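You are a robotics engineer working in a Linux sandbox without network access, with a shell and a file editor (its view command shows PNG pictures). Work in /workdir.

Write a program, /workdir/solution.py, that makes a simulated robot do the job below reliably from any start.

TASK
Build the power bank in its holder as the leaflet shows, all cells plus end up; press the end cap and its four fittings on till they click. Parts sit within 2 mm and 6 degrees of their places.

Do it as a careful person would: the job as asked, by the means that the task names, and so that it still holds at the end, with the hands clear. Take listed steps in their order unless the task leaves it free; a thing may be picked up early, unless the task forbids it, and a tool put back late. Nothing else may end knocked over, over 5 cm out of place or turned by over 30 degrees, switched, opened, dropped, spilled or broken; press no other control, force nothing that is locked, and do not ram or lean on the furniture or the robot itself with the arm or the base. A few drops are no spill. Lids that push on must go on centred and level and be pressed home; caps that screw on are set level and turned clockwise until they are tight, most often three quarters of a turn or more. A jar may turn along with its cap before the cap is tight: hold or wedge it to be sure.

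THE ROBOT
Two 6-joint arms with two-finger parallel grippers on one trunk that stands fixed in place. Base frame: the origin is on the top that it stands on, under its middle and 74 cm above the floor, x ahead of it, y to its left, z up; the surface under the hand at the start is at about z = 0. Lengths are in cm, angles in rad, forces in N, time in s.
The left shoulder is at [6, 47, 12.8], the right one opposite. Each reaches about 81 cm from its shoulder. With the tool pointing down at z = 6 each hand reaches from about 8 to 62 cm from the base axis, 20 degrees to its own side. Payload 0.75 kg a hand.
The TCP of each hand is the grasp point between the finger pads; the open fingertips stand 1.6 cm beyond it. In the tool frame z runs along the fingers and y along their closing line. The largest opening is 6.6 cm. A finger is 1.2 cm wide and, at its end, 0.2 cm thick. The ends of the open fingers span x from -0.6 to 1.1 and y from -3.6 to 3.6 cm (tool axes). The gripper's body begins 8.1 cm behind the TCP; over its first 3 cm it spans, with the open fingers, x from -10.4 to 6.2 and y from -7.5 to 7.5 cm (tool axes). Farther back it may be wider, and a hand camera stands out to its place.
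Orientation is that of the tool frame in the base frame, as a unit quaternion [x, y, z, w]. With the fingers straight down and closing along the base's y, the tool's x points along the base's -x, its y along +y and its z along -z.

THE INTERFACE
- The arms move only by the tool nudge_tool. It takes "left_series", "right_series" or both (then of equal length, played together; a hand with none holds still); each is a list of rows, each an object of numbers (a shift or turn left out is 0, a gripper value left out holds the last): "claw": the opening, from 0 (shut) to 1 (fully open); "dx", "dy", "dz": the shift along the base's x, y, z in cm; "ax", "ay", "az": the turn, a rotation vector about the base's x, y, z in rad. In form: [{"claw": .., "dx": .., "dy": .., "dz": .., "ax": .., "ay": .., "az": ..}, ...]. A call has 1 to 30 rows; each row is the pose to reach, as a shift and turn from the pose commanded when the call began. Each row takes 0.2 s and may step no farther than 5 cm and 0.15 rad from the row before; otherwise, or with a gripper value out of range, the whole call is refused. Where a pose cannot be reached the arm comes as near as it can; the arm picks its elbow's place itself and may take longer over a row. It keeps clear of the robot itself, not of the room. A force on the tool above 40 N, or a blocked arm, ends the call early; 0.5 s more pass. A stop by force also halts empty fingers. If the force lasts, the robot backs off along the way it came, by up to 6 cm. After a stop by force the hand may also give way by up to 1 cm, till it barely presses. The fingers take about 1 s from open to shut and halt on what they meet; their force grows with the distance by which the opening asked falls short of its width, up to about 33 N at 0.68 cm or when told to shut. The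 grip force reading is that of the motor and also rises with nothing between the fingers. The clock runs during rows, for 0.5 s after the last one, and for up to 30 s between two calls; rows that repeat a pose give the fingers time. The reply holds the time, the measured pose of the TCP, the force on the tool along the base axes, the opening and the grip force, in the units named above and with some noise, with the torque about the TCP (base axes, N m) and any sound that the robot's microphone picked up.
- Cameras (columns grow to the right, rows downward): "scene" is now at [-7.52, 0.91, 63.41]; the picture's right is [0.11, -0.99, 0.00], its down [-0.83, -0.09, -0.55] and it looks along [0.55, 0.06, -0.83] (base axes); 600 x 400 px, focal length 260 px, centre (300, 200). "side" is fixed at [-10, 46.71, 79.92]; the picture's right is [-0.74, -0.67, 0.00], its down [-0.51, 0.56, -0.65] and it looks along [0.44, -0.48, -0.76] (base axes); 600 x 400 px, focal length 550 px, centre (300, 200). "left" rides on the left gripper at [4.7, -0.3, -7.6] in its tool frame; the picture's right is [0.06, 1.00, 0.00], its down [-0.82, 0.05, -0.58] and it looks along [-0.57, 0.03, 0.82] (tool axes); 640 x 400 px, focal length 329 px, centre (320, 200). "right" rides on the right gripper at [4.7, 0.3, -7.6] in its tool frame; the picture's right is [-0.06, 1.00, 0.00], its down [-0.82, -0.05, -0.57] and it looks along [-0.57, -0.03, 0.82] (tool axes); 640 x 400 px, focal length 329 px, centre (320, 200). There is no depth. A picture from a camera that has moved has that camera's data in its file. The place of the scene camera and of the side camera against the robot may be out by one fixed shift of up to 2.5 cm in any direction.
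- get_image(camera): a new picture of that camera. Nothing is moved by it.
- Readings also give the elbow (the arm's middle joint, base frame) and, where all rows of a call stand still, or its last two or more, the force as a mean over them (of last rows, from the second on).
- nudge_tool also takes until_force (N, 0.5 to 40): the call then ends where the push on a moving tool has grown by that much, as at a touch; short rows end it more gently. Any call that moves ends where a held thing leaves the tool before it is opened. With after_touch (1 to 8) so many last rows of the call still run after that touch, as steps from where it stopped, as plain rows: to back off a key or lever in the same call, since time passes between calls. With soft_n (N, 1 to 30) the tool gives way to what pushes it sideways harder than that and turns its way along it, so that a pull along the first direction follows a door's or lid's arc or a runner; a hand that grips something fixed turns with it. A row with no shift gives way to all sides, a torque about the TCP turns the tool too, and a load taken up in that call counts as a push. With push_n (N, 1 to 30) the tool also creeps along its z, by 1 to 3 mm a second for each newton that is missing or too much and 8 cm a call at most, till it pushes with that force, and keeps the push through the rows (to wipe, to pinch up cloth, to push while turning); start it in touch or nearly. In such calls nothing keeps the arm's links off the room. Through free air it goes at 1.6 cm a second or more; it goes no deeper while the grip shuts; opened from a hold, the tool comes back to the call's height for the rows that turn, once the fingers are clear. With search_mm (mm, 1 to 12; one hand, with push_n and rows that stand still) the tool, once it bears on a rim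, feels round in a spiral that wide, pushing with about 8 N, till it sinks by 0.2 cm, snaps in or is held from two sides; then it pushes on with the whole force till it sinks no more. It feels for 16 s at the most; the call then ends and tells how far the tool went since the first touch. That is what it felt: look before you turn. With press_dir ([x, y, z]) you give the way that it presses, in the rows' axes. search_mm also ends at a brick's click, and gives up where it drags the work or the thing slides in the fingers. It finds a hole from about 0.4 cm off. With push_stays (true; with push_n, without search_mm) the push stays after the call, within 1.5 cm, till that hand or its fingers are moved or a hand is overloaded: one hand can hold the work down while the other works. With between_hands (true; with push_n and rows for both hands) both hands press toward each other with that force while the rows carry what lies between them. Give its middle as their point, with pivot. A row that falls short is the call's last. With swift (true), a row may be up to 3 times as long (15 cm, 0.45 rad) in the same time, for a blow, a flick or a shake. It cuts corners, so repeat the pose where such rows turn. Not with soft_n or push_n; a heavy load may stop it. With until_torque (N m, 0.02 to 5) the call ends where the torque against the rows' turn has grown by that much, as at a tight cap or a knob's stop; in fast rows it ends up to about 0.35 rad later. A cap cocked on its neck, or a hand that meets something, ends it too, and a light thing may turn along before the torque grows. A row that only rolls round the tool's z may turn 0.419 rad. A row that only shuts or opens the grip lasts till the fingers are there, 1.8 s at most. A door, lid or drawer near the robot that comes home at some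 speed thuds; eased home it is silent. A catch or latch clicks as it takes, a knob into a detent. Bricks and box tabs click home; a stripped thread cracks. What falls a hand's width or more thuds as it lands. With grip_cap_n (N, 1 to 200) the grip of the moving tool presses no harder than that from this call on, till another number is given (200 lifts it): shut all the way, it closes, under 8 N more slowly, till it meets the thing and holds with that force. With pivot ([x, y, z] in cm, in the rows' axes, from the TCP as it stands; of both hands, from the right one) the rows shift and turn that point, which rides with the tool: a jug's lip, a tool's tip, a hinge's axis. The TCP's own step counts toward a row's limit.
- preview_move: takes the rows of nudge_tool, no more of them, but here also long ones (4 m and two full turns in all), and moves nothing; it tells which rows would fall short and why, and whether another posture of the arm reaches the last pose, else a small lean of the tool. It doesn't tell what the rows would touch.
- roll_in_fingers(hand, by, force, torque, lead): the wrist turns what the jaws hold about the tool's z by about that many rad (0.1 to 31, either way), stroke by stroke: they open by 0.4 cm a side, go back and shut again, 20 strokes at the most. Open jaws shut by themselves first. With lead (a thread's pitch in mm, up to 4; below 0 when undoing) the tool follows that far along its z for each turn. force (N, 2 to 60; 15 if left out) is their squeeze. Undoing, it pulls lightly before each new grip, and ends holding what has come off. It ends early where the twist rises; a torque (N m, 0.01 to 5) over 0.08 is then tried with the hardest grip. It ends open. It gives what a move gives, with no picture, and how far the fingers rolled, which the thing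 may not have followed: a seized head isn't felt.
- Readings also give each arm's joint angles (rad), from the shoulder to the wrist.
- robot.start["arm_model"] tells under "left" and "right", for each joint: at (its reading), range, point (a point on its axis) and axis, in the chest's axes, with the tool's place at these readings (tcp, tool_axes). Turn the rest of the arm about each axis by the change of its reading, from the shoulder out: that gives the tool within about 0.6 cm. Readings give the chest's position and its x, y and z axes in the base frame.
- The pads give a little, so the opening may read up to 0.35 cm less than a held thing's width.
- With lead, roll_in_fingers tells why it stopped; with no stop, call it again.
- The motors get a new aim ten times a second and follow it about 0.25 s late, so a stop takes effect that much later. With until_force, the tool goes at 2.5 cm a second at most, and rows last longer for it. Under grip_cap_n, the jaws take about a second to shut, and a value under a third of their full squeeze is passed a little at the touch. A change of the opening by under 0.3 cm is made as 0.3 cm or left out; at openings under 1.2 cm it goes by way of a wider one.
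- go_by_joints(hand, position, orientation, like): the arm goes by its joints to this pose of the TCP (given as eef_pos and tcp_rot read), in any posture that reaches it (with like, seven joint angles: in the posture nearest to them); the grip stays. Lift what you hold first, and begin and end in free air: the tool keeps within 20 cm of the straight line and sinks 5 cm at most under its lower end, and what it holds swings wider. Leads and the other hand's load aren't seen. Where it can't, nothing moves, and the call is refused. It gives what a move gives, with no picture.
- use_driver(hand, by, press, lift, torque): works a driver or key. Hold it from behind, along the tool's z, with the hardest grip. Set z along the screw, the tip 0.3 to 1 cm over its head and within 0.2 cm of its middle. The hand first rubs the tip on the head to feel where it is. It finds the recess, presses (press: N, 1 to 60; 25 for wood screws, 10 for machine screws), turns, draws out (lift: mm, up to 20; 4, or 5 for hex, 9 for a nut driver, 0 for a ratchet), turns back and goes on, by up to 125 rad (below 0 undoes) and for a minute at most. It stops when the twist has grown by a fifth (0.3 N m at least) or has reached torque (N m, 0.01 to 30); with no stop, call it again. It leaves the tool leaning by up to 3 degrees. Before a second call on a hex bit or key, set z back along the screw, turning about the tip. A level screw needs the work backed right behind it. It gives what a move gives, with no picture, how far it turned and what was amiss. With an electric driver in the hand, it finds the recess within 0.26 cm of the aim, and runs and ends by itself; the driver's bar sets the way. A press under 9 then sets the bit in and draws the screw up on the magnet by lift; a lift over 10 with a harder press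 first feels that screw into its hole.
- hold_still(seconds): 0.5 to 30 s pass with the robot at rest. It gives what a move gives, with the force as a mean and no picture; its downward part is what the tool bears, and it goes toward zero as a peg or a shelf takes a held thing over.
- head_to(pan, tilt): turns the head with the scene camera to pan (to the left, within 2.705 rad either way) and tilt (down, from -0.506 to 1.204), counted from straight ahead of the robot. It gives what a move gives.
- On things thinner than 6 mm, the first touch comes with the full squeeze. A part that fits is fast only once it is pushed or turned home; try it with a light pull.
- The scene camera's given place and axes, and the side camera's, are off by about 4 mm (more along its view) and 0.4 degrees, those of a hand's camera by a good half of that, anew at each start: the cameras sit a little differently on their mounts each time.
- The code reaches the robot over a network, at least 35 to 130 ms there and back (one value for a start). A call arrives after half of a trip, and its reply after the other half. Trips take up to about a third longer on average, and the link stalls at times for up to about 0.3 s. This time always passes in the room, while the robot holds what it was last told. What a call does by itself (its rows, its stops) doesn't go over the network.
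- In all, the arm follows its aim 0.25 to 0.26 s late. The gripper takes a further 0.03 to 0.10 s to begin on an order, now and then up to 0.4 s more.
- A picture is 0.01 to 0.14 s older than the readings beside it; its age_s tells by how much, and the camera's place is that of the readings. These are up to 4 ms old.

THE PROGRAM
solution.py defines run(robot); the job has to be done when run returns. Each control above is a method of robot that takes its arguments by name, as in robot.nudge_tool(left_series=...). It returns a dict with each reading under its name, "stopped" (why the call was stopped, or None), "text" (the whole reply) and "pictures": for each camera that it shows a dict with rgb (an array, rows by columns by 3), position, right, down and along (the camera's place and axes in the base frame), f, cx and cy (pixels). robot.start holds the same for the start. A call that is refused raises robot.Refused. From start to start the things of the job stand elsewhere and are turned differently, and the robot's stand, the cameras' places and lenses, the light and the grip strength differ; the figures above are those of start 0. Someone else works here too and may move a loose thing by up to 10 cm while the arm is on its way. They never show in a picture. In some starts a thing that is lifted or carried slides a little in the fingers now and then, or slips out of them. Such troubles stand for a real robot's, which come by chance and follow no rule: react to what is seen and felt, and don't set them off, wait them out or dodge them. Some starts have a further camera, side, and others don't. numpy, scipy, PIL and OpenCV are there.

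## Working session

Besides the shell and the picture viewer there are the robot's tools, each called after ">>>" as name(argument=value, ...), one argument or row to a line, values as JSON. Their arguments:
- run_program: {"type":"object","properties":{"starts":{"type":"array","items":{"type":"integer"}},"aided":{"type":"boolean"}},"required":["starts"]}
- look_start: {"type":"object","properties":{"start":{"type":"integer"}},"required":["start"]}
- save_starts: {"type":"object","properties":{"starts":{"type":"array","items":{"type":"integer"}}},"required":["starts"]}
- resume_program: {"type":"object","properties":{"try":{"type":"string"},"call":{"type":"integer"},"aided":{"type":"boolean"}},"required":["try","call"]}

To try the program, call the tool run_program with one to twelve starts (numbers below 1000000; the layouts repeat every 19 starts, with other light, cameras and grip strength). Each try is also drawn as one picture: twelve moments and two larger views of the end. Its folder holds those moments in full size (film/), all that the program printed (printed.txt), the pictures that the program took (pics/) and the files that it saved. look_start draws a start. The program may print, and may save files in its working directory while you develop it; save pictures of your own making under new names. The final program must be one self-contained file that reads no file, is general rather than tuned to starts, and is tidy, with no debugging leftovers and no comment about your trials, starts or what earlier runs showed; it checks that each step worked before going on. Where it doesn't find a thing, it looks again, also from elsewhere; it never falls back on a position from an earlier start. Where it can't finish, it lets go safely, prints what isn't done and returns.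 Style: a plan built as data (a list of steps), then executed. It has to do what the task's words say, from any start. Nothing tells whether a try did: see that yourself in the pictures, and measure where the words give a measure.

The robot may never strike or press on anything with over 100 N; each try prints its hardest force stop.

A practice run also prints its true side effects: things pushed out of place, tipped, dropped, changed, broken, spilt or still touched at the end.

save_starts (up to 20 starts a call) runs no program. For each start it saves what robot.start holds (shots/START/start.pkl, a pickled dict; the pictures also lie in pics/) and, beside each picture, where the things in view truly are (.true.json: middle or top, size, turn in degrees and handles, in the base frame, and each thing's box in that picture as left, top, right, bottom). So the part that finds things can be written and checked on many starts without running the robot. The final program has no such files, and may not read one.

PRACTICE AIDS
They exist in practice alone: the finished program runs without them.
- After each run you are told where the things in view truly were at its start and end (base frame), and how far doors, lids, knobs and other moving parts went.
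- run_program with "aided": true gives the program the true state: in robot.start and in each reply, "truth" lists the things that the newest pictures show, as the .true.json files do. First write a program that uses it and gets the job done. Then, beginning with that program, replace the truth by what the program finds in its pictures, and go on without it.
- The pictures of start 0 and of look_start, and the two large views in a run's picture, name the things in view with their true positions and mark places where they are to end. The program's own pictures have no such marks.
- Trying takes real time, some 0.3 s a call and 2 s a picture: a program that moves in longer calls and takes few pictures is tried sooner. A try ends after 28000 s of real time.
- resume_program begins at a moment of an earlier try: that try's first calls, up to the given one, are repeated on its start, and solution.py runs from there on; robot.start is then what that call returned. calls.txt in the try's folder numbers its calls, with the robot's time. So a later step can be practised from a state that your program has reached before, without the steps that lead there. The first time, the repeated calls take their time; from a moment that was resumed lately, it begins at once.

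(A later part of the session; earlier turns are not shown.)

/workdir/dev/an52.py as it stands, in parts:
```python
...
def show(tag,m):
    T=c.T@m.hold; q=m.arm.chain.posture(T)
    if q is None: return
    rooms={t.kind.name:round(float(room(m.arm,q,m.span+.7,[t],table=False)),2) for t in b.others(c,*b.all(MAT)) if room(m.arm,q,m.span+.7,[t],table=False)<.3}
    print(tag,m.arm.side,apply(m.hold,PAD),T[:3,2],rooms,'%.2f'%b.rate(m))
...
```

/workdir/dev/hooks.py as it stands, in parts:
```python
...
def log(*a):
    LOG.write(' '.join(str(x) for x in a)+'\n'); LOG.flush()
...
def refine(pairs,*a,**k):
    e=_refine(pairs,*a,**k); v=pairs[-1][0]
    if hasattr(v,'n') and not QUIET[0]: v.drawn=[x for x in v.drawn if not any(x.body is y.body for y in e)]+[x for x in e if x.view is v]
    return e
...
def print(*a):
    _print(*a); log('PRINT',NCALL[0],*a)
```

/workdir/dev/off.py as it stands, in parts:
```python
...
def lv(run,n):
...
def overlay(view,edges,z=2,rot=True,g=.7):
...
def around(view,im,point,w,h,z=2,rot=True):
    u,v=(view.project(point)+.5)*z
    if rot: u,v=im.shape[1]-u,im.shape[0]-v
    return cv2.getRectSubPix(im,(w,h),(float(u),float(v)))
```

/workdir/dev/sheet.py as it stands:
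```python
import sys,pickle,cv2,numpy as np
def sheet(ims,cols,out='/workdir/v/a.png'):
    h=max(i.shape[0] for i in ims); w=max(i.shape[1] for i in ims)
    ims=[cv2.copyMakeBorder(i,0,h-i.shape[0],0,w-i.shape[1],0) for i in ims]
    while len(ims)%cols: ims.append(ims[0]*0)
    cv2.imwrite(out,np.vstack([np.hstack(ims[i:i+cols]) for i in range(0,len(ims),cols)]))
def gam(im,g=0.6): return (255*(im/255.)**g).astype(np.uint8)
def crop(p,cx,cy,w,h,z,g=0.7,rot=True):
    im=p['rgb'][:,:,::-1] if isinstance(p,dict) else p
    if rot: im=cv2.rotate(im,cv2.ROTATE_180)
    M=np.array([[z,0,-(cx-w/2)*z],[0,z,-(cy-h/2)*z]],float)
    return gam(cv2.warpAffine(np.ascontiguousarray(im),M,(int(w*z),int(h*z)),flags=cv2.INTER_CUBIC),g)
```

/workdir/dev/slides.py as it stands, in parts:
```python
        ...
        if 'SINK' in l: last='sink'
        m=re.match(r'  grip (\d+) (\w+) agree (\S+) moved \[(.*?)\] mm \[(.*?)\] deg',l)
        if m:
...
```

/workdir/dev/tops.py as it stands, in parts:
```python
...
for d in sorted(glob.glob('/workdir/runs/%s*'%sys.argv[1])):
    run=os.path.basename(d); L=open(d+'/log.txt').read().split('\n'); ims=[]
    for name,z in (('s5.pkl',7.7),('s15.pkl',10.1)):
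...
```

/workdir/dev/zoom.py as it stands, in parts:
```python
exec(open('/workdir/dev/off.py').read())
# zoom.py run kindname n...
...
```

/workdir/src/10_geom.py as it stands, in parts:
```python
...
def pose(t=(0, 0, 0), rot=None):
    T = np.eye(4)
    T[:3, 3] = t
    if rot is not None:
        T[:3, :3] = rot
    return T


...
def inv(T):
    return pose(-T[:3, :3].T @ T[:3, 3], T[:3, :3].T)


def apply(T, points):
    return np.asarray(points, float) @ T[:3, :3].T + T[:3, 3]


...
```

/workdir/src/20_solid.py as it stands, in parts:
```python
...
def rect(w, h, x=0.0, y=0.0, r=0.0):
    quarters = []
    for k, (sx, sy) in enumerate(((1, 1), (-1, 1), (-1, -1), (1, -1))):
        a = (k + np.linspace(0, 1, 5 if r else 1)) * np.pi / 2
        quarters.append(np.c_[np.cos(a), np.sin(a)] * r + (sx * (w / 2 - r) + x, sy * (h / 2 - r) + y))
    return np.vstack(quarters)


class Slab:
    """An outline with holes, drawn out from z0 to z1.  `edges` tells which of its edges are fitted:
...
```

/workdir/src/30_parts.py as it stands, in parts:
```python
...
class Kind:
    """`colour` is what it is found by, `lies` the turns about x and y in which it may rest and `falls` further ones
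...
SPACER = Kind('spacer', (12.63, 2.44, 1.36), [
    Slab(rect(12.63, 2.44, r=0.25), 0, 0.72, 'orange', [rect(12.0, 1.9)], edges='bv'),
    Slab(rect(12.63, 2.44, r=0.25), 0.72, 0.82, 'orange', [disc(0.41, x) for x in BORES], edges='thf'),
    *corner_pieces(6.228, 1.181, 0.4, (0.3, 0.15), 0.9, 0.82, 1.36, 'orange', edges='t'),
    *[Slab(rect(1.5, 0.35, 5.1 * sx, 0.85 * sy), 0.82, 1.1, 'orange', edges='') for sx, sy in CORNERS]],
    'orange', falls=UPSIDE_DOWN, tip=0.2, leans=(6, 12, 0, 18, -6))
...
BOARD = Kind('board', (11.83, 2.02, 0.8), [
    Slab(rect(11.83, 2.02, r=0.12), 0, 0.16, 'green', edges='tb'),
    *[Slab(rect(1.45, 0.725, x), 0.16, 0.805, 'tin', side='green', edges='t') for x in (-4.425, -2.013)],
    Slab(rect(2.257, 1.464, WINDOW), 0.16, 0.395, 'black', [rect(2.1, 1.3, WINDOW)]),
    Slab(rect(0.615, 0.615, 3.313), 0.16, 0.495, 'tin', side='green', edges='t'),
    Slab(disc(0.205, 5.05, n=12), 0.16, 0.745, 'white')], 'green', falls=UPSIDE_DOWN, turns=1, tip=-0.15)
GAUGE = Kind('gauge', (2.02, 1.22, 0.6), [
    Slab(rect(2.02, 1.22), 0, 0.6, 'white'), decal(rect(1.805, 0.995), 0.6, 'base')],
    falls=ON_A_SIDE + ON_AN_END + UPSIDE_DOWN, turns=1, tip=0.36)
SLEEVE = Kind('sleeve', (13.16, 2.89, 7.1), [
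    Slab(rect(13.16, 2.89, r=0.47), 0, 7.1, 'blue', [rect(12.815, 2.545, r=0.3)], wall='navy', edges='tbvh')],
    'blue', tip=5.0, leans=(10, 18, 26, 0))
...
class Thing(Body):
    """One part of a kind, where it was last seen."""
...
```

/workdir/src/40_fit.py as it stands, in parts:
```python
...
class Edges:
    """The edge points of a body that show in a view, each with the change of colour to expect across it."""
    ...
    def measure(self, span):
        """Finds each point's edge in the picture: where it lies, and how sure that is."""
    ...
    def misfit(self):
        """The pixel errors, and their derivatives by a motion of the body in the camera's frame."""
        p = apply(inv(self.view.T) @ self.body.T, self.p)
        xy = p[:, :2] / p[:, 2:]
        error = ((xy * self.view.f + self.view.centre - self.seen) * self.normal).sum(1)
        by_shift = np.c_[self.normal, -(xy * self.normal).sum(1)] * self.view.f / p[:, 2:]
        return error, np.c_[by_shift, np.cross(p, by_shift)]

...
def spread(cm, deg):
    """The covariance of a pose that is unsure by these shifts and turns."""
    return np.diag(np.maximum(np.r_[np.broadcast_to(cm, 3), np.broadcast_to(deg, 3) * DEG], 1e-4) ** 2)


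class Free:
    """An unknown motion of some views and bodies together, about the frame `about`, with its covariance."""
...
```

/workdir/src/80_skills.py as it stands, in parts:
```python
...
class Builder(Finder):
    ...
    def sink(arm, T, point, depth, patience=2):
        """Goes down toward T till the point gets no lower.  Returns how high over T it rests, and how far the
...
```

View /workdir/v/show.jpg

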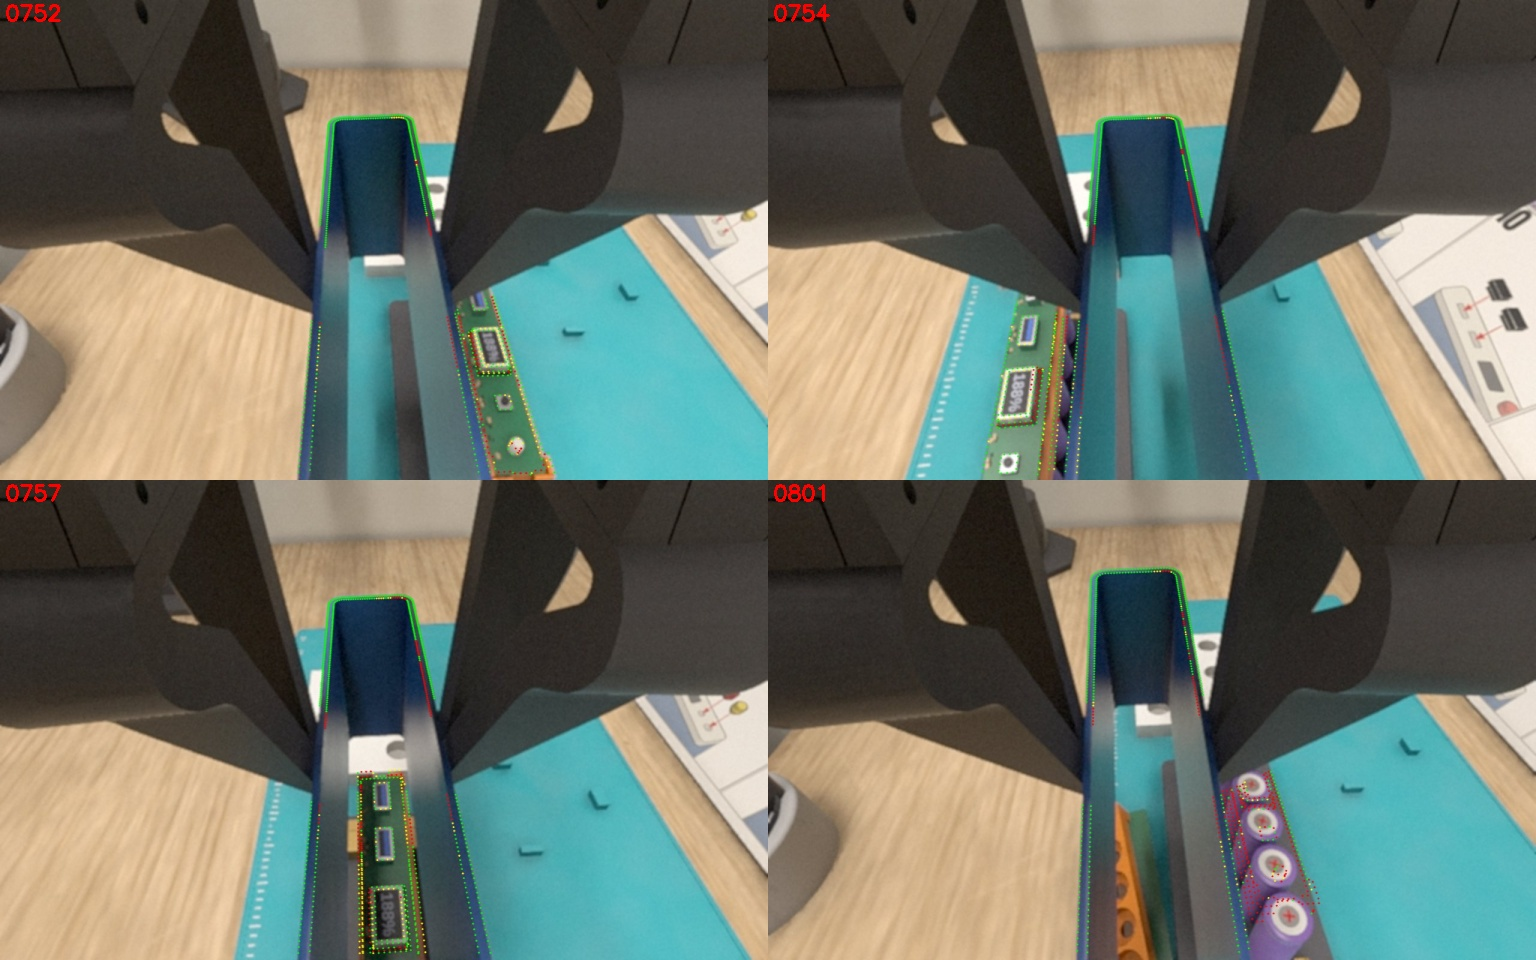

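```bash
cd /workdir && cat src/20_solid.py | sed -n 20,112p; sed -n 1,175p src/40_fit.py
```

```text
def rect(w, h, x=0.0, y=0.0, r=0.0):
    quarters = []
    for k, (sx, sy) in enumerate(((1, 1), (-1, 1), (-1, -1), (1, -1))):
        a = (k + np.linspace(0, 1, 5 if r else 1)) * np.pi / 2
        quarters.append(np.c_[np.cos(a), np.sin(a)] * r + (sx * (w / 2 - r) + x, sy * (h / 2 - r) + y))
    return np.vstack(quarters)


class Slab:
    """An outline with holes, drawn out from z0 to z1.  `edges` tells which of its edges are fitted:
    t(op), b(ottom), v(ertical), h(ole tops), f(eet of holes).  A slab that is rounded or not level is lit
    evenly, and shows only its outline."""

    def __init__(self, outline, z0, z1, colour, holes=(), side=None, wall=None, edges='tbvhf', rounded=False):
        rings = [np.asarray(outline, float)] + [h[::-1] for h in holes]
        self.a = np.vstack(rings)
        self.e = np.vstack([np.roll(r, -1, 0) - r for r in rings])
        self.before = np.vstack([r - np.roll(r, 1, 0) for r in rings])
        self.in_hole = np.arange(len(self.a)) >= len(rings[0])
        self.z0, self.z1, self.edges = z0, z1, edges
        self.lo, self.hi = np.r_[self.a.min(0), z0], np.r_[self.a.max(0), z1]
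        even, shaded = (np.array([paint(c or colour, lit) for c, lit in zip((colour, side, wall), light)])
                        for light in ((0.85, 0.85, 0.85), (1.0, 0.6, 0.48)))
        self.paint = {False: even, True: even if rounded else shaded}

    def cast(self, o, d, level):
        """For rays from o along d: the indices of those that hit, their range and their colour."""
        with np.errstate(divide='ignore', invalid='ignore'):
            t0, t1 = (self.lo - o) / d, (self.hi - o) / d
            leave = np.maximum(t0, t1).min(1)
            rays = np.flatnonzero((np.minimum(t0, t1).max(1) <= leave) & (leave > 0))
            if not len(rays):
                return rays, rays, np.zeros((0, 4))
            d = d[rays]
            w = self.a - o[:2]
            det = d[:, :1] * self.e[:, 1] - d[:, 1:2] * self.e[:, 0]
            t = (w[:, 0] * self.e[:, 1] - w[:, 1] * self.e[:, 0]) / det
            s = (w[:, 0] * d[:, 1:2] - w[:, 1] * d[:, :1]) / det
            crosses = (s >= 0) & (s < 1)
            z = o[2] + t * d[:, 2:]
            walls = np.where(crosses & (t > 0) & (z >= self.z0) & (z <= self.z1), t, np.inf)
            nearest = walls.argmin(1)
            reach, face = walls.min(1), 1 + self.in_hole[nearest]
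            lid = ((self.z1 if o[2] > self.z1 else self.z0) - o[2]) / d[:, 2]
            on_lid = ((crosses & (t > lid[:, None])).sum(1) % 2 == 1) & (lid > 0) & (lid < reach)
        reach, face = np.where(on_lid, lid, reach), np.where(on_lid, 0, face)
        hit = np.isfinite(reach)
        return rays[hit], reach[hit], self.paint[level][face[hit]]

    def samples(self, eye, pitch):
        """Points along the edges that may show from the eye, with their directions."""
        length = np.linalg.norm(self.e, axis=1)
        along = np.arange(pitch / 2, length.sum(), pitch)
        k = np.searchsorted(np.cumsum(length), along)
        part = (along - np.cumsum(length)[k]) / length[k] + 1
        xy, way = self.a[k] + self.e[k] * part[:, None], np.c_[unit(self.e[k]), np.zeros(len(k))]
        points, ways = [np.zeros((0, 3))], [np.zeros((0, 3))]
        for key, z, hole in (('t', self.z1, False), ('b', self.z0, False),
                             ('h', self.z1, True), ('f', self.z0, True)):
            if key in self.edges:
                pick = self.in_hole[k] == hole
                points.append(np.c_[xy[pick], np.full(pick.sum(), z)])
                ways.append(way[pick])
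        if 'v' in self.edges:
            to_eye = eye[:2] - self.a
            faces = [e[:, 1] * to_eye[:, 0] - e[:, 0] * to_eye[:, 1] > 0 for e in (self.e, self.before)]
            z = np.arange(self.z0 + min(pitch, self.z1 - self.z0) / 2, self.z1, pitch)
            for corner in self.a[(faces[0] != faces[1]) & ~self.in_hole]:
                points.append(np.c_[np.tile(corner, (len(z), 1)), z])
                ways.append(np.tile(EZ, (len(z), 1)))
        return np.vstack(points), np.vstack(ways)


class Body:
    """A shape at a pose."""

    def __init__(self, slabs, T):
        self.slabs, self.T = slabs, T

    @property
    def pos(self):
        return self.T[:3, 3]

    def cast(self, origin, dirs, reach, colour):
        """Updates range and colour of those rays that meet this body first."""
        o, d = apply(inv(self.T), origin), dirs @ self.T[:3, :3]
        for slab in self.slabs:
            rays, t, paint = slab.cast(o, d, abs(self.T[2, 2]) > 0.7)
            first = t < reach[rays]
            reach[rays[first]], colour[rays[first]] = t[first], paint[first]


# ---------------------------------------------------------------- fitting shapes to pictures

class View:
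    """A picture with the pose T of its camera; `hand` holds the fingers that stand in it."""

    def __init__(self, picture, T=None, hand=None):
        self.rgb = np.asarray(picture['rgb'], np.float32) / 255
        self.f = picture['f']
        self.centre = np.array([picture['cx'], picture['cy']]) - 0.5
        self.size = np.array(self.rgb.shape[1::-1])
        axes = np.array([picture[k] for k in ('right', 'down', 'along')], float).T
        self.read = pose(picture['position'], Rotation.from_matrix(axes).as_matrix())
        self.T = self.read.copy() if T is None else T
        self.hand, self.masks = hand, None

    @property
    def pos(self):
        return self.T[:3, 3]

    def project(self, points):
        p = apply(inv(self.T), points)
        return p[..., :2] / np.maximum(p[..., 2:], 0.5) * self.f + self.centre

    def rays(self, uv):
        uv = np.asarray(uv, float)
        return np.concatenate([(uv - self.centre) / self.f, np.ones(uv.shape[:-1] + (1,))], -1) @ self.T[:3, :3].T

    def on_level(self, uv, z):
        d = self.rays(uv)
        return self.pos + d * ((z - self.pos[2]) / np.minimum(d[..., 2:], -1e-3))

    def inside(self, uv, margin=0):
        return ((uv >= margin) & (uv <= self.size - 1 - margin)).all(-1)

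    def sample(self, uv, image=None):
        uv = np.asarray(uv, np.float32)
        return cv2.remap(self.rgb if image is None else image, uv[..., 0], uv[..., 1], cv2.INTER_LINEAR,
                         borderMode=cv2.BORDER_REPLICATE)

    def look(self, uv, scene):
        """Depth and colour that the scene should show at these pixels."""
        d = self.rays(uv)
        reach = -self.pos[2] / np.minimum(d[:, 2], -1e-3)
        colour = np.tile(paint('wood'), (len(d), 1))
        for body in scene:
            body.cast(self.pos, d, reach, colour)
        if self.hand is not None:
            self.hand.cast(uv, reach, colour)
        return reach, colour


class Edges:
    """The edge points of a body that show in a view, each with the change of colour to expect across it."""

    def __init__(self, view, body, scene, spacing=4.0):
        self.view, self.body = view, body
        eye = apply(inv(body.T), view.pos)
        found = []
        for slab in body.slabs:
            near = np.linalg.norm(np.clip(eye, slab.lo, slab.hi) - eye)
            found.append(slab.samples(eye, spacing * max(near, 6) / view.f))
        self.p, self.way = (np.vstack(part) for part in zip(*found))
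        uv, normal, depth = self.project()
        self.keep(view.inside(uv, 4) & (depth > 2))
        uv, normal, depth = self.project()
        n = len(uv)
        probes = np.vstack([uv + normal * s for s in (-0.4, 0.4, -2.0, 2.0)])
        reach, colour = view.look(probes, scene if body in scene else [body, *scene])
        reach, colour = reach.reshape(4, n), colour.reshape(4, n, 4)
        shading, colour = colour[0, :, 3] == colour[1, :, 3], colour[..., :3]
        slack = 0.04 + 2.5 * depth / view.f + 0.25 * np.abs(self.way[:, 2])
        beyond = reach - depth
        shows = (beyond[:2].min(0) > -slack) & (np.abs(beyond[:2]).min(0) < slack) & (beyond.min(0) > -1.5)
        change, wide = colour[1] - colour[0], colour[3] - colour[2]
        alone = np.linalg.norm(change - wide, axis=1) < 0.4 * np.linalg.norm(change, axis=1)
        grey = change.mean(1, keepdims=True)
        hue = [c / (c.mean(1, keepdims=True) + 0.08) for c in colour[:2]]
        tinted = np.linalg.norm(np.diff(hue[1] - hue[0], axis=1), axis=1)[:, None] > 0.3
        self.tint = unit(np.where(tinted, change - 0.7 * grey, change))
        self.contrast = np.abs((change * self.tint).sum(1))
        self.trust = np.where(alone, 1.0, 0.25) * np.where(tinted[:, 0] | (np.abs(grey[:, 0]) > 0.3), 1.0, 0.6)
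        self.trust[shading] *= 0.25
        free = ~view.hand.at(view.hand.near, uv) if view.hand is not None else True
        self.keep(shows & free & (self.contrast > 0.05))

    def __len__(self):
        return len(self.p)

    def keep(self, which):
        for key in ('p', 'way', 'tint', 'contrast', 'trust'):
            if hasattr(self, key):
                setattr(self, key, getattr(self, key)[which])

    def project(self):
        to_view = inv(self.view.T) @ self.body.T
        p, way = apply(to_view, self.p), self.way @ to_view[:3, :3].T
        depth = np.maximum(p[:, 2:], 0.5)
        along = unit(way[:, :2] - p[:, :2] * way[:, 2:] / depth)
        return p[:, :2] / depth * self.view.f + self.view.centre, along[:, ::-1] * (1, -1), p[:, 2]

    def slopes(self, span):
        """Offsets across each edge point, and how strongly the picture changes there as expected."""
        uv, normal, _ = self.project()
        s = np.arange(-span - 2, span + 2.1, 0.5)
        line = uv[:, None] + normal[:, None] * s[:, None]
        aside = normal[:, None, ::-1] * (1, -1)
        profile = sum(self.view.sample(line + aside * k) for k in (-1.2, 0, 1.2)) / 3
        slope = gaussian_filter1d(np.einsum('nsc,nc->ns', profile, self.tint), 1.2, axis=1, order=1) * 2
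        level = gaussian_filter1d(profile.mean(2), 3.0, axis=1)
        return s, slope, slope / (0.012 + 0.05 * level + 0.06 * self.contrast[:, None])

    def measure(self, span):
        """Finds each point's edge in the picture: where it lies, and how sure that is."""
        uv, normal, _ = self.project()
        s, slope, strength = self.slopes(span)
        mid, left, right = slope[:, 1:-1], slope[:, :-2], slope[:, 2:]
        strength, s = strength[:, 1:-1], s[1:-1]
        score = np.where((mid > left) & (mid >= right) & (strength > 0.12),
                         np.minimum(np.abs(strength), 2.0) ** 0.7 * np.exp(-(s / span) ** 2), 0)
        row, best = np.arange(len(uv)), score.argmax(1)
        l, m, r = left[row, best], mid[row, best], right[row, best]
        offset = s[best] + np.clip(0.25 * (r - l) / np.maximum(2 * m - l - r, 1e-9), -0.25, 0.25)
        self.seen, self.normal = uv + normal * offset[:, None], normal
        self.sure = np.where(score[row, best] > 0, np.minimum(strength[row, best], 1.0), 0)

    def misfit(self):
        """The pixel errors, and their derivatives by a motion of the body in the camera's frame."""
        p = apply(inv(self.view.T) @ self.body.T, self.p)
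        xy = p[:, :2] / p[:, 2:]
        error = ((xy * self.view.f + self.view.centre - self.seen) * self.normal).sum(1)
        by_shift = np.c_[self.normal, -(xy * self.normal).sum(1)] * self.view.f / p[:, 2:]
        return error, np.c_[by_shift, np.cross(p, by_shift)]

    def agreement(self):
        """The share of the expected edges that the picture shows where they should be."""
        if not len(self):
            return 0.0
        self.measure(2.0)
        good = (np.abs(self.misfit()[0]) < 1.0) * np.minimum(self.sure * 3, 1)
        return float((good * self.trust).sum() / self.trust.sum())


def pooled(edges):
    """The agreement of all these edges together; none if they are too few to tell."""
    count = sum(map(len, edges))
    return sum(e.agreement() * len(e) for e in edges) / count if count > 10 else 0.0


def adjoint(T):
    """Carries a small motion (shift, turn) from the frame T into the frame that T is given in."""
    R, t = T[:3, :3], T[:3, 3]
    return np.block([[R, np.cross(t, R, axisb=0, axisc=0)], [np.zeros((3, 3)), R]])


def spread(cm, deg):
    """The covariance of a pose that is unsure by these shifts and turns."""
    return np.diag(np.maximum(np.r_[np.broadcast_to(cm, 3), np.broadcast_to(deg, 3) * DEG], 1e-4) ** 2)


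class Free:
    """An unknown motion of some views and bodies together, about the frame `about`, with its covariance."""

    def __init__(self, members, about, cov):
        self.members, self.about, self.cov = members, about.copy(), cov
        self.weight, self.x = np.linalg.inv(cov), np.zeros(6)

    def advance(self, dx):
        motion = self.about @ step6(dx) @ inv(self.about)
        self.about = self.about @ step6(dx)
        self.x = self.x + dx
        for member in self.members:
            member.T = tidy(motion @ member.T)
```

```bash
cd /workdir && sed -n 175,259p src/40_fit.py && cat > dev/an70.py <<'E'
exec(open('/workdir/dev/off.py').read())
import re,os
SF=Kind('sleeve',SLEEVE.size,[Slab(rect(13.16,2.89,r=.47),0,7.1,'blue',[rect(12.815,2.545,r=.3)],wall='navy',edges='f')])
ims=[]
for d in sorted(glob.glob('runs/03[789]_*')+glob.glob('runs/05[127]_*')):
    L=open(d+'/log.txt').read()
    if 'STEP 10' not in L: continue
    part=L[L.index('STEP 10'):]; head=part[:part.index('SINK')]; sink=part[part.index('SINK'):].split('\n')[0]
    ns=[int(x) for x in re.findall(r'grip (\d+)',head)]
    out=[]
    for n in ns[-3:]:
        v=lv(d[5:],n); h=v.held; f=Thing(SF,h.T); scene=[t for t in v.things if t is not h]+[f]
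        e=Edges(v,f,scene); 
        if not len(e): out.append('-'); continue
        e.measure(5.); err,jac=e.misfit(); R=(inv(v.T)@h.T)[:3,:3]; J=jac[:,:3]@R
        end=(np.abs(e.way[:,1])>.95)&(e.sure>.3); s=[]
        for pick,ax in ((end,0),((np.abs(e.way[:,0])>.95)&(e.p[:,1]>0)&(e.sure>.3),1),((np.abs(e.way[:,0])>.95)&(e.p[:,1]<0)&(e.sure>.3),1)):
            s.append('%5.1f'%(10*np.median(-err[pick]/J[pick,ax])*(np.sign(e.p[pick,0].mean()) if ax==0 else 1)) if pick.sum()>2 else '    -')
        out.append(''.join(s))
    print(d[5:],v.side[0],' |'.join(out),'|',sink[sink.index('rests'):][:52])
E
python dev/an70.py
```

```text
def solve(edges, frees, scale):
    """One robust Gauss-Newton step."""
    H = block_diag(*[f.weight for f in frees])
    g = H @ np.concatenate([f.x for f in frees])
    for e in edges:
        error, by_motion = e.misfit()
        J = np.hstack([by_motion @ adjoint(inv(e.view.T) @ f.about) * ((e.body in f.members) - (e.view in f.members))
                       for f in frees])
        w = e.sure * e.trust / (1 + (error / scale) ** 2) ** 2 / max(scale, 1.0) ** 2
        H += J.T @ (J * w[:, None])
        g += J.T @ (w * error)
    covariance = np.linalg.inv(H)
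    dx = -covariance @ g
    for k, f in enumerate(frees):
        own = slice(6 * k, 6 * k + 6)
        f.advance(dx[own])
        f.cov = covariance[own, own]


def refine(pairs, frees, scene, spans=(6, 4, 2.5, 2)):
    """Moves the unknowns until each (view, body) pair lines up.  Returns the pairs' edges."""
    edges = []
    for k, span in enumerate(spans):
        if k % 2 == 0:
            edges = [Edges(view, body, scene) for view, body in pairs]
        used = [e for e in edges if len(e)]
        for _ in range(2):
            for e in used:
                e.measure(span)
            for _ in range(2):
                solve(used, frees, span * 0.45)
    return edges


def best_slide(edges, reach):
    """The shift in the picture, up to `reach` pixels, at which these edges of one view match best."""
    view = edges[0].view
    uv, normal, _ = (np.concatenate(part) for part in zip(*[e.project() for e in edges]))
    tint, contrast, trust = (np.concatenate([getattr(e, key) for e in edges]) for key in ('tint', 'contrast', 'trust'))
    some = np.arange(len(uv))[::len(uv) // 400 + 1]
    soft = cv2.GaussianBlur(view.rgb, (0, 0), 1.2)
    steps = np.arange(-reach, reach + 0.1, 1.5)
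    slides, score = np.stack(np.meshgrid(steps, steps), -1).reshape(-1, 2), np.zeros(len(steps) ** 2)
    for part in np.array_split(some, len(some) // 40 + 1):
        at, across = uv[part, None] + slides, normal[part, None] * 1.5
        change = np.einsum('nsc,nc->ns', view.sample(at + across, soft) - view.sample(at - across, soft), tint[part])
        score += trust[part] @ np.clip(change / (0.03 + 0.35 * contrast[part, None]), -0.3, 1)
    best = (score * (1 - 0.12 * (slides ** 2).sum(1) / reach ** 2)).argmax()
    return slides[best]


def rate_poses(edges, poses, blur):
    """How well the picture matches these edges with their body at each of many poses."""
    view, some = edges.view, slice(None, None, len(edges) // 120 + 1)
    to_view = (inv(view.T) @ poses).astype(np.float32)
    p, way = (np.asarray(v[some], np.float32) @ to_view[:, :3, :3].transpose(0, 2, 1) for v in (edges.p, edges.way))
    p += to_view[:, None, :3, 3]
    xy = p[..., :2] / np.maximum(p[..., 2:], 0.5)
    across = unit(way[..., :2] - xy * way[..., 2:])[..., ::-1] * (1, -1) * blur * 1.25
    uv, soft = xy * view.f + view.centre, cv2.GaussianBlur(view.rgb, (0, 0), blur)
    change = np.einsum('snc,nc->sn', view.sample(uv + across, soft) - view.sample(uv - across, soft), edges.tint[some])
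    score = np.clip(change / (0.03 + 0.35 * edges.contrast[some]), -0.3, 1) * view.inside(uv)
    return score @ edges.trust[some] / edges.trust[some].sum()


def motions(about, *ranges):
    """All motions about a frame that combine the given shifts along, and turns about, its axes."""
    grid = np.stack(np.meshgrid(*ranges, indexing='ij'), -1).reshape(-1, 6)
    steps = np.tile(np.eye(4), (len(grid), 1, 1))
    steps[:, :3, :3], steps[:, :3, 3] = Rotation.from_rotvec(grid[:, 3:]).as_matrix(), grid[:, :3]
    return about @ steps @ inv(about)


def best_few(edges, poses, blur, count):
    """The best of the poses that clearly differ from each other."""
    score, found = rate_poses(edges, poses, blur), []
    marks = np.c_[edges.p[::len(edges) // 8 + 1], np.ones(len(edges))[::len(edges) // 8 + 1]]
    places = (poses @ marks.T)[:, :3]
    pixel = np.linalg.norm(places[0].mean(1) - edges.view.pos) / edges.view.f
    while len(found) < count and score.max() > 0:
        best = score.argmax()
        found.append(poses[best])
        score[np.abs(places - places[best]).max((1, 2)) < 4 * blur * pixel] = 0
    return foundTraceback (most recent call last):
  File "/workdir/dev/an70.py", line 20, in <module>
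    print(d[5:],v.side[0],' |'.join(out),'|',sink[sink.index('rests'):][:52])
                ^^^^^^
AttributeError: 'View' object has no attribute 'side'. Did you mean: 'size'?
```

```bash
cd /workdir && sed -i "s/v.side\[0\]/v.d['side'][0]/" dev/an70.py && python dev/an70.py
```

```text
037_start128 r   0.5 -0.4    - |  0.2  0.2    - |  0.5 -2.6    - | rests 0.08 owed 0.47 now [-0.   1.4  0.8] mm [ 1.1 -
037_start129 r   0.1 -0.4    - |  0.2  0.4    - |  0.4 -1.8    - | rests 0.06 owed 0.47 now [0.5 1.3 0.6] mm [ 0.8 -0.4
037_start130 r  -0.0 -0.8    - |  0.2 -0.3    - |  0.4 -0.1    - | rests 0.09 owed 0.38 now [0.6 0.8 0.9] mm [ 0.2 -0.4
037_start131 r   0.7    -    - |  0.4  0.8    - |  0.5 -2.3    - | rests 0.14 owed 0.50 now [0.3 1.7 1.4] mm [1.  0.2 0
037_start132 r   0.4    -    - |  0.4 -0.1    - |  0.5 -0.9    - | rests 0.05 owed 0.49 now [0.6 1.2 0.5] mm [ 0.7 -0.4
037_start133 r   0.6    -    - |  0.4  1.1    - |  0.6 -2.1    - | rests 0.13 owed 0.45 now [0.2 1.4 1.3] mm [1.  0.2 0
037_start134 r   0.3    -    - |  0.2  0.3    - |  0.2    -    - | rests -0.03 owed 0.21 now [ 0.3  0.9 -0.3] mm [ 0.6 
038_start135 r   0.1  0.1    - |  0.2  0.9    - |  0.4  0.2    - | rests 0.96 owed 0.90 now [1.  1.9 9.6] mm [ 1.  -1.2
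038_start136 r   0.3  0.4    - |  0.4  0.9    - |  0.5 -2.3    - | rests 0.15 owed 0.37 now [0.  1.3 1.5] mm [ 0.6  0.2
038_start137 r   0.1    -  1.3 | -0.1    -  1.2 |  0.3    -  0.9 | rests 0.07 owed 0.40 now [-0.5  1.3  0.7] mm [0.8 0.
038_start138 r   0.3 -0.3    - |  0.3 -0.4    - |  0.4 -2.0    - | rests 0.09 owed 0.44 now [0.  1.4 0.9] mm [ 1.  -0.6
038_start139 r  -4.6    -    - |  0.3  0.2    - |  0.7 -0.5    - | rests 0.08 owed 0.36 now [-0.2  1.   0.8] mm [ 0.7 -
038_start140 r   0.4 -0.6    - |  0.4  0.5    - |  0.6 -1.5    - | rests 0.14 owed 0.50 now [0.7 1.6 1.4] mm [ 0.3 -0.4
038_start141 r   0.3  0.3    - |  0.3  0.9    - |  0.4 -2.0    - | rests 0.08 owed 0.40 now [0.7 0.1 0.8] mm [ 0.3 -0.7
038_start142 r   0.4 -0.7    - |  0.3  0.2    - |  0.5 -2.3    - | rests 0.09 owed 0.49 now [-0.5  0.9  0.9] mm [0.5 0.
039_start143 r  -0.3 -0.8    - |  0.5  1.1    - |  0.6 -1.7    - | rests 0.19 owed 0.39 now [-0.1  1.   1.9] mm [ 0.4  
039_start144 r   0.0 -0.7    - |  0.2  0.1    - |  0.3 -1.8    - | rests 0.11 owed 0.42 now [0.3 0.  1.1] mm [ 0.4 -0.2
039_start145 r   0.2 -0.5    - |  0.2  0.3    - |  0.4 -0.7    - | rests 0.08 owed 0.36 now [0.4 0.9 0.8] mm [ 0.7 -0.3
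039_start146 r   0.0 -0.5    - |  0.1  0.3    - | -3.8 -1.5    - | rests 6.27 owed 0.30 now [-0.3  0.6 62.7] mm [ 1.  -
039_start149 r   0.5 -0.6    - |  0.4  0.3    - |  0.7 -0.9    - | rests 0.11 owed 0.48 now [0.1 1.9 1.1] mm [ 2.4 -0.6
039_start150 r   0.3  0.9    - |  0.2  0.1    - |  0.3 -1.8    - | rests 0.10 owed 0.39 now [0.2 1.6 1. ] mm [0.5 0.1 0
051_start151 r   0.1 -0.6    - |  0.2  0.3    - |  0.6 -1.0    - | rests 0.07 owed 0.51 now [0.3 1.2 0.7] mm [ 1.1 -0.8
051_start152 r   0.7    -    - |  0.3  0.3    - |  0.5 -0.6    - | rests 0.13 owed 0.42 now [-0.1  1.1  1.3] mm [ 0.3 -
051_start153 r   0.2 -0.4    - |  0.3  0.4    - |  0.1 -1.1    - | rests 0.19 owed 0.43 now [0.  1.  1.9] mm [ 1.1 -1. 
051_start154 r   0.5  0.0    - |  0.3  0.9    - |  0.5 -2.2    - | rests 0.11 owed 0.34 now [0.1 0.9 1.1] mm [ 0.3 -0.3
051_start155 r   0.3    -    - |  0.2  0.6    - |  0.2 -0.4    - | rests 0.14 owed 0.39 now [0.7 1.9 1.4] mm [ 2.4 -1.1
051_start156 r   0.3    -  1.5 | -0.1    -  1.5 |  0.2    -  1.1 | rests -0.02 owed 0.36 now [ 0.2  0.7 -0.2] mm [0.2 0
051_start157 r   0.4  1.1    - |  0.5  0.6    - |  0.4 -1.4    - | rests 0.11 owed 0.34 now [0.7 0.8 1.1] mm [ 0.2  0.2
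051_start158 r   0.1  0.2    - |  0.1 -0.2    - |  0.2 -2.1    - | rests 0.11 owed 0.36 now [0.1 0.3 1.1] mm [ 0.6 -0.3
052_start159 r   0.4    -    - |  0.2  0.2    - |  0.4 -0.8    - | rests 0.12 owed 0.39 now [-0.1  1.5  1.2] mm [ 1.  -
052_start160 r   0.4 -0.6    - |  0.3  0.3    - |  0.4 -0.7    - | rests 0.11 owed 0.36 now [0.2 0.6 1.1] mm [ 0.3  0.1
052_start161 r   0.5    -  0.6 |  0.4    -  0.4 |  0.6    -  0.7 | rests 0.11 owed 0.51 now [0.3 2.2 1.1] mm [ 1.4 -0.1
052_start163 r   0.9    -    - |  0.4    -  0.4 |  0.3    -  0.5 | rests 0.15 owed 0.34 now [0.4 0.9 1.5] mm [ 0.8 -0.2
052_start164 r   0.4    -    - |  0.3    -    - |  0.4    -    - | rests 0.08 owed 0.48 now [0.1 1.6 0.8] mm [ 0.4 -0.4
052_start165 r   0.3    -    - |  0.3  0.2    - |  0.4 -2.0    - | rests 4.68 owed 0.76 now [-0.6  0.9 46.8] mm [ 0.9 -
052_start166 r   0.2    -    - |  0.3  1.0    - |  0.6 -2.3    - | rests 5.89 owed 0.31 now [ 0.5  0.5 58.9] mm [ 0.1 -
057_start167 r   0.2    -    - |  0.2  0.1    - |  0.4 -1.1    - | rests 0.17 owed 0.33 now [0.2 0.4 1.7] mm [ 0.7 -0.2
057_start168 r   0.3 -0.3    - |  0.2  0.7    - |  0.5 -2.3    - | rests 0.07 owed 0.49 now [0.6 0.9 0.7] mm [ 0.6 -0.4
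057_start169 r   0.7  0.5    - |  0.3  0.5    - |  0.5 -2.3    - | rests 0.31 owed 0.36 now [-0.2  0.5  3.1] mm [ 1.7 -
057_start170 r  -0.0  0.4    - |  0.2  1.0    - |  0.3  1.7    - | rests 4.65 owed 0.73 now [-1.5 -1.  46.5] mm [0.5 0.
057_start171 r   0.2 -0.6    - |  0.3  0.3    - |  0.3 -1.5    - | rests 0.11 owed 0.46 now [0.2 0.7 1.1] mm [ 0.6  0.1
057_start172 r   0.5  0.4    - |  0.3  0.8    - |  0.5 -0.8    - | rests 0.14 owed 0.40 now [0.2 1.9 1.4] mm [ 0.9 -0.6
057_start173 r   0.9    -    - |  0.4  0.4    - |  0.9 -1.3    - | rests 5.88 owed 0.49 now [-3.   2.4 58.8] mm [1.1 0.
057_start174 r   0.5    -    - |  0.5  1.0    - |  0.6 -1.2    - | rests 0.14 owed 0.39 now [-0.1  1.4  1.4] mm [ 0.6 -
```

```bash
cd /workdir && python - <<'E'
import cv2,numpy as np
a=cv2.imread('runs/057_start173/o0757.jpg'); b=cv2.imread('runs/057_start173/o0752.jpg'); c=cv2.imread('runs/057_start173/o0754.jpg')
import sys; exec(open('/workdir/dev/off.py').read())
r=overlay(lv('057_start173',757),[],z=2)
def cr(im,x,y): return cv2.resize(im[y:y+400,x:x+200],None,fx=2,fy=2,interpolation=cv2.INTER_CUBIC)
cv2.imwrite('v/show.jpg',np.hstack([cr(r,540,400),cr(a,540,400),cr(b,740,400),cr(c,340,400)]),[1,92])
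E
```

```text
(no output)
```

View /workdir/v/show.jpg

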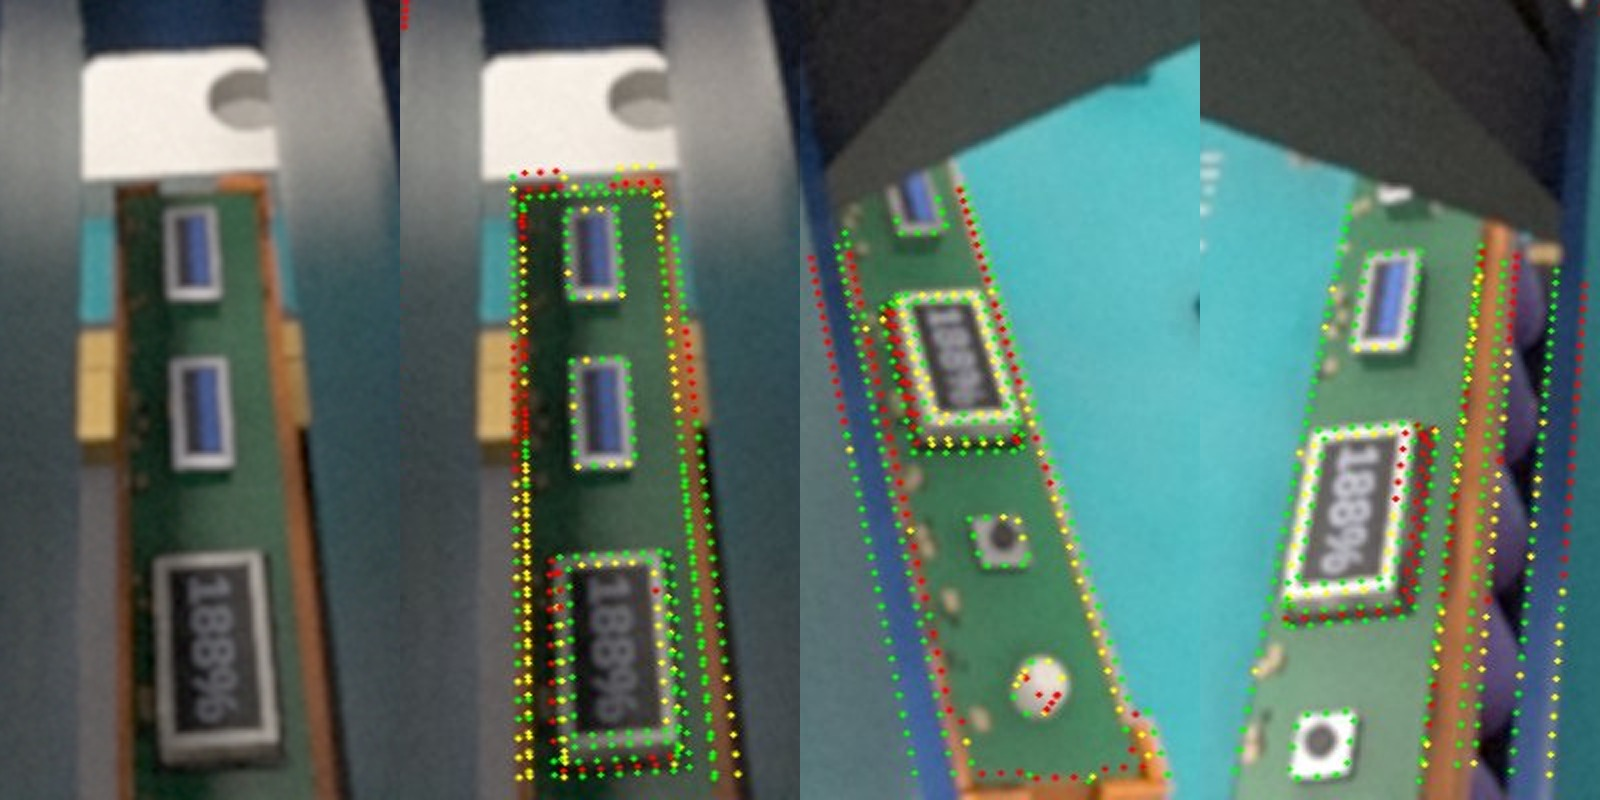

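```bash
cd /workdir && cat > dev/an71.py <<'E'
exec(open('/workdir/dev/off.py').read())
import re,os
rows=[];ims=[]
for d in sorted(glob.glob('runs/03[789]_*')+glob.glob('runs/05[127]_*')):
    L=open(d+'/log.txt').read()
    if 'STEP 10' not in L: continue
    part=L[L.index('STEP 10'):]; head=part[:part.index('SINK')]; sink=part[part.index('SINK'):].split('\n')[0]
    ns=[int(x) for x in re.findall(r'grip (\d+)',head)]
    out=[]; pics=[]
    for n in ns[-3:][::2]:
        v=lv(d[5:],n); get=lambda k:[t for t in v.things if t.kind is k][0]
        sp,bo,ga=get(SPACER),get(BOARD),get(GAUGE)
        refine([(v,t) for t in (sp,bo,ga)],[Free([sp,bo,ga],pose(sp.middle),spread((.1,.1,.02),(.05,.05,.4)))],v.things,(6,4,3,2))
        e=Edges(v,sp,v.things,2.0); e.measure(5.); err,jac=e.misfit(); R=(inv(v.T)@sp.T)[:3,:3]; J=jac[:,:3]@R
        away=np.sign(apply(inv(sp.T),v.pos)[0]); s=[]
        for side in (1,-1):
          for lo,hi in ((6.1,7),(5.8,6.1)):
            pick=(np.abs(e.way[:,1])>.95)&(e.sure>.2)&(e.p[:,0]*side*away>lo)&(e.p[:,0]*side*away<hi)&(e.p[:,2]>1.3)
            s.append('%5.1f'%(10*away*np.median(-err[pick]/J[pick,0])) if pick.sum()>1 else '    -')
        out.append(''.join(s))
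        im=overlay(v,[e],z=4); p=apply(sp.T,(6.1*away*(1 if n==ns[-3] else -1),0,1.36))
        pics.append(around(v,im,p,260,110,z=4))
    im=np.vstack(pics[::-1]); cv2.putText(im,d[-3:],(2,14),0,.5,(0,0,255),2); ims.append(im)
    print(d[5:],' |'.join(out),'|',sink[sink.index('rests'):][:45])
ims=ims[-24:]
cv2.imwrite('v/show.jpg',np.vstack([np.hstack(ims[i:i+6]) for i in range(0,24,6)]),[1,92])
E
python dev/an71.py
```

```text
037_start128     -  0.8    -    - |    -    -  1.9 -1.1 | rests 0.08 owed 0.47 now [-0.   1.4  0.8] mm 
037_start129  -0.4  1.4    -    - |    -    -  1.3  1.3 | rests 0.06 owed 0.47 now [0.5 1.3 0.6] mm [ 0
037_start130     -    -    -    - |    -    -  0.7  0.9 | rests 0.09 owed 0.38 now [0.6 0.8 0.9] mm [ 0Traceback (most recent call last):
  File "/workdir/dev/an71.py", line 14, in <module>
    e=Edges(v,sp,v.things,2.0); e.measure(5.); err,jac=e.misfit(); R=(inv(v.T)@sp.T)[:3,:3]; J=jac[:,:3]@R
                                ~~~~~~~~~^^^^
  File "/workdir/src/40_fit.py", line 116, in measure
    s, slope, strength = self.slopes(span)
                         ~~~~~~~~~~~^^^^^^
  File "/workdir/src/40_fit.py", line 108, in slopes
    profile = sum(self.view.sample(line + aside * k) for k in (-1.2, 0, 1.2)) / 3
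              ~~~^^^^^^^^^^^^^^^^^^^^^^^^^^^^^^^^^^^^^^^^^^^^^^^^^^^^^^^^^^^^
  File "/workdir/src/40_fit.py", line 108, in <genexpr>
    profile = sum(self.view.sample(line + aside * k) for k in (-1.2, 0, 1.2)) / 3
                  ~~~~~~~~~~~~~~~~^^^^^^^^^^^^^^^^^^
  File "/workdir/src/40_fit.py", line 38, in sample
    return cv2.remap(self.rgb if image is None else image, uv[..., 0], uv[..., 1], cv2.INTER_LINEAR,
           ~~~~~~~~~^^^^^^^^^^^^^^^^^^^^^^^^^^^^^^^^^^^^^^^^^^^^^^^^^^^^^^^^^^^^^^^^^^^^^^^^^^^^^^^^
                     borderMode=cv2.BORDER_REPLICATE)
                     ^^^^^^^^^^^^^^^^^^^^^^^^^^^^^^^^
cv2.error: OpenCV(4.12.0) /io/opencv/modules/imgproc/src/imgwarp.cpp:1703: error: (-215:Assertion failed) !_map1.empty() in function 'remap'
```

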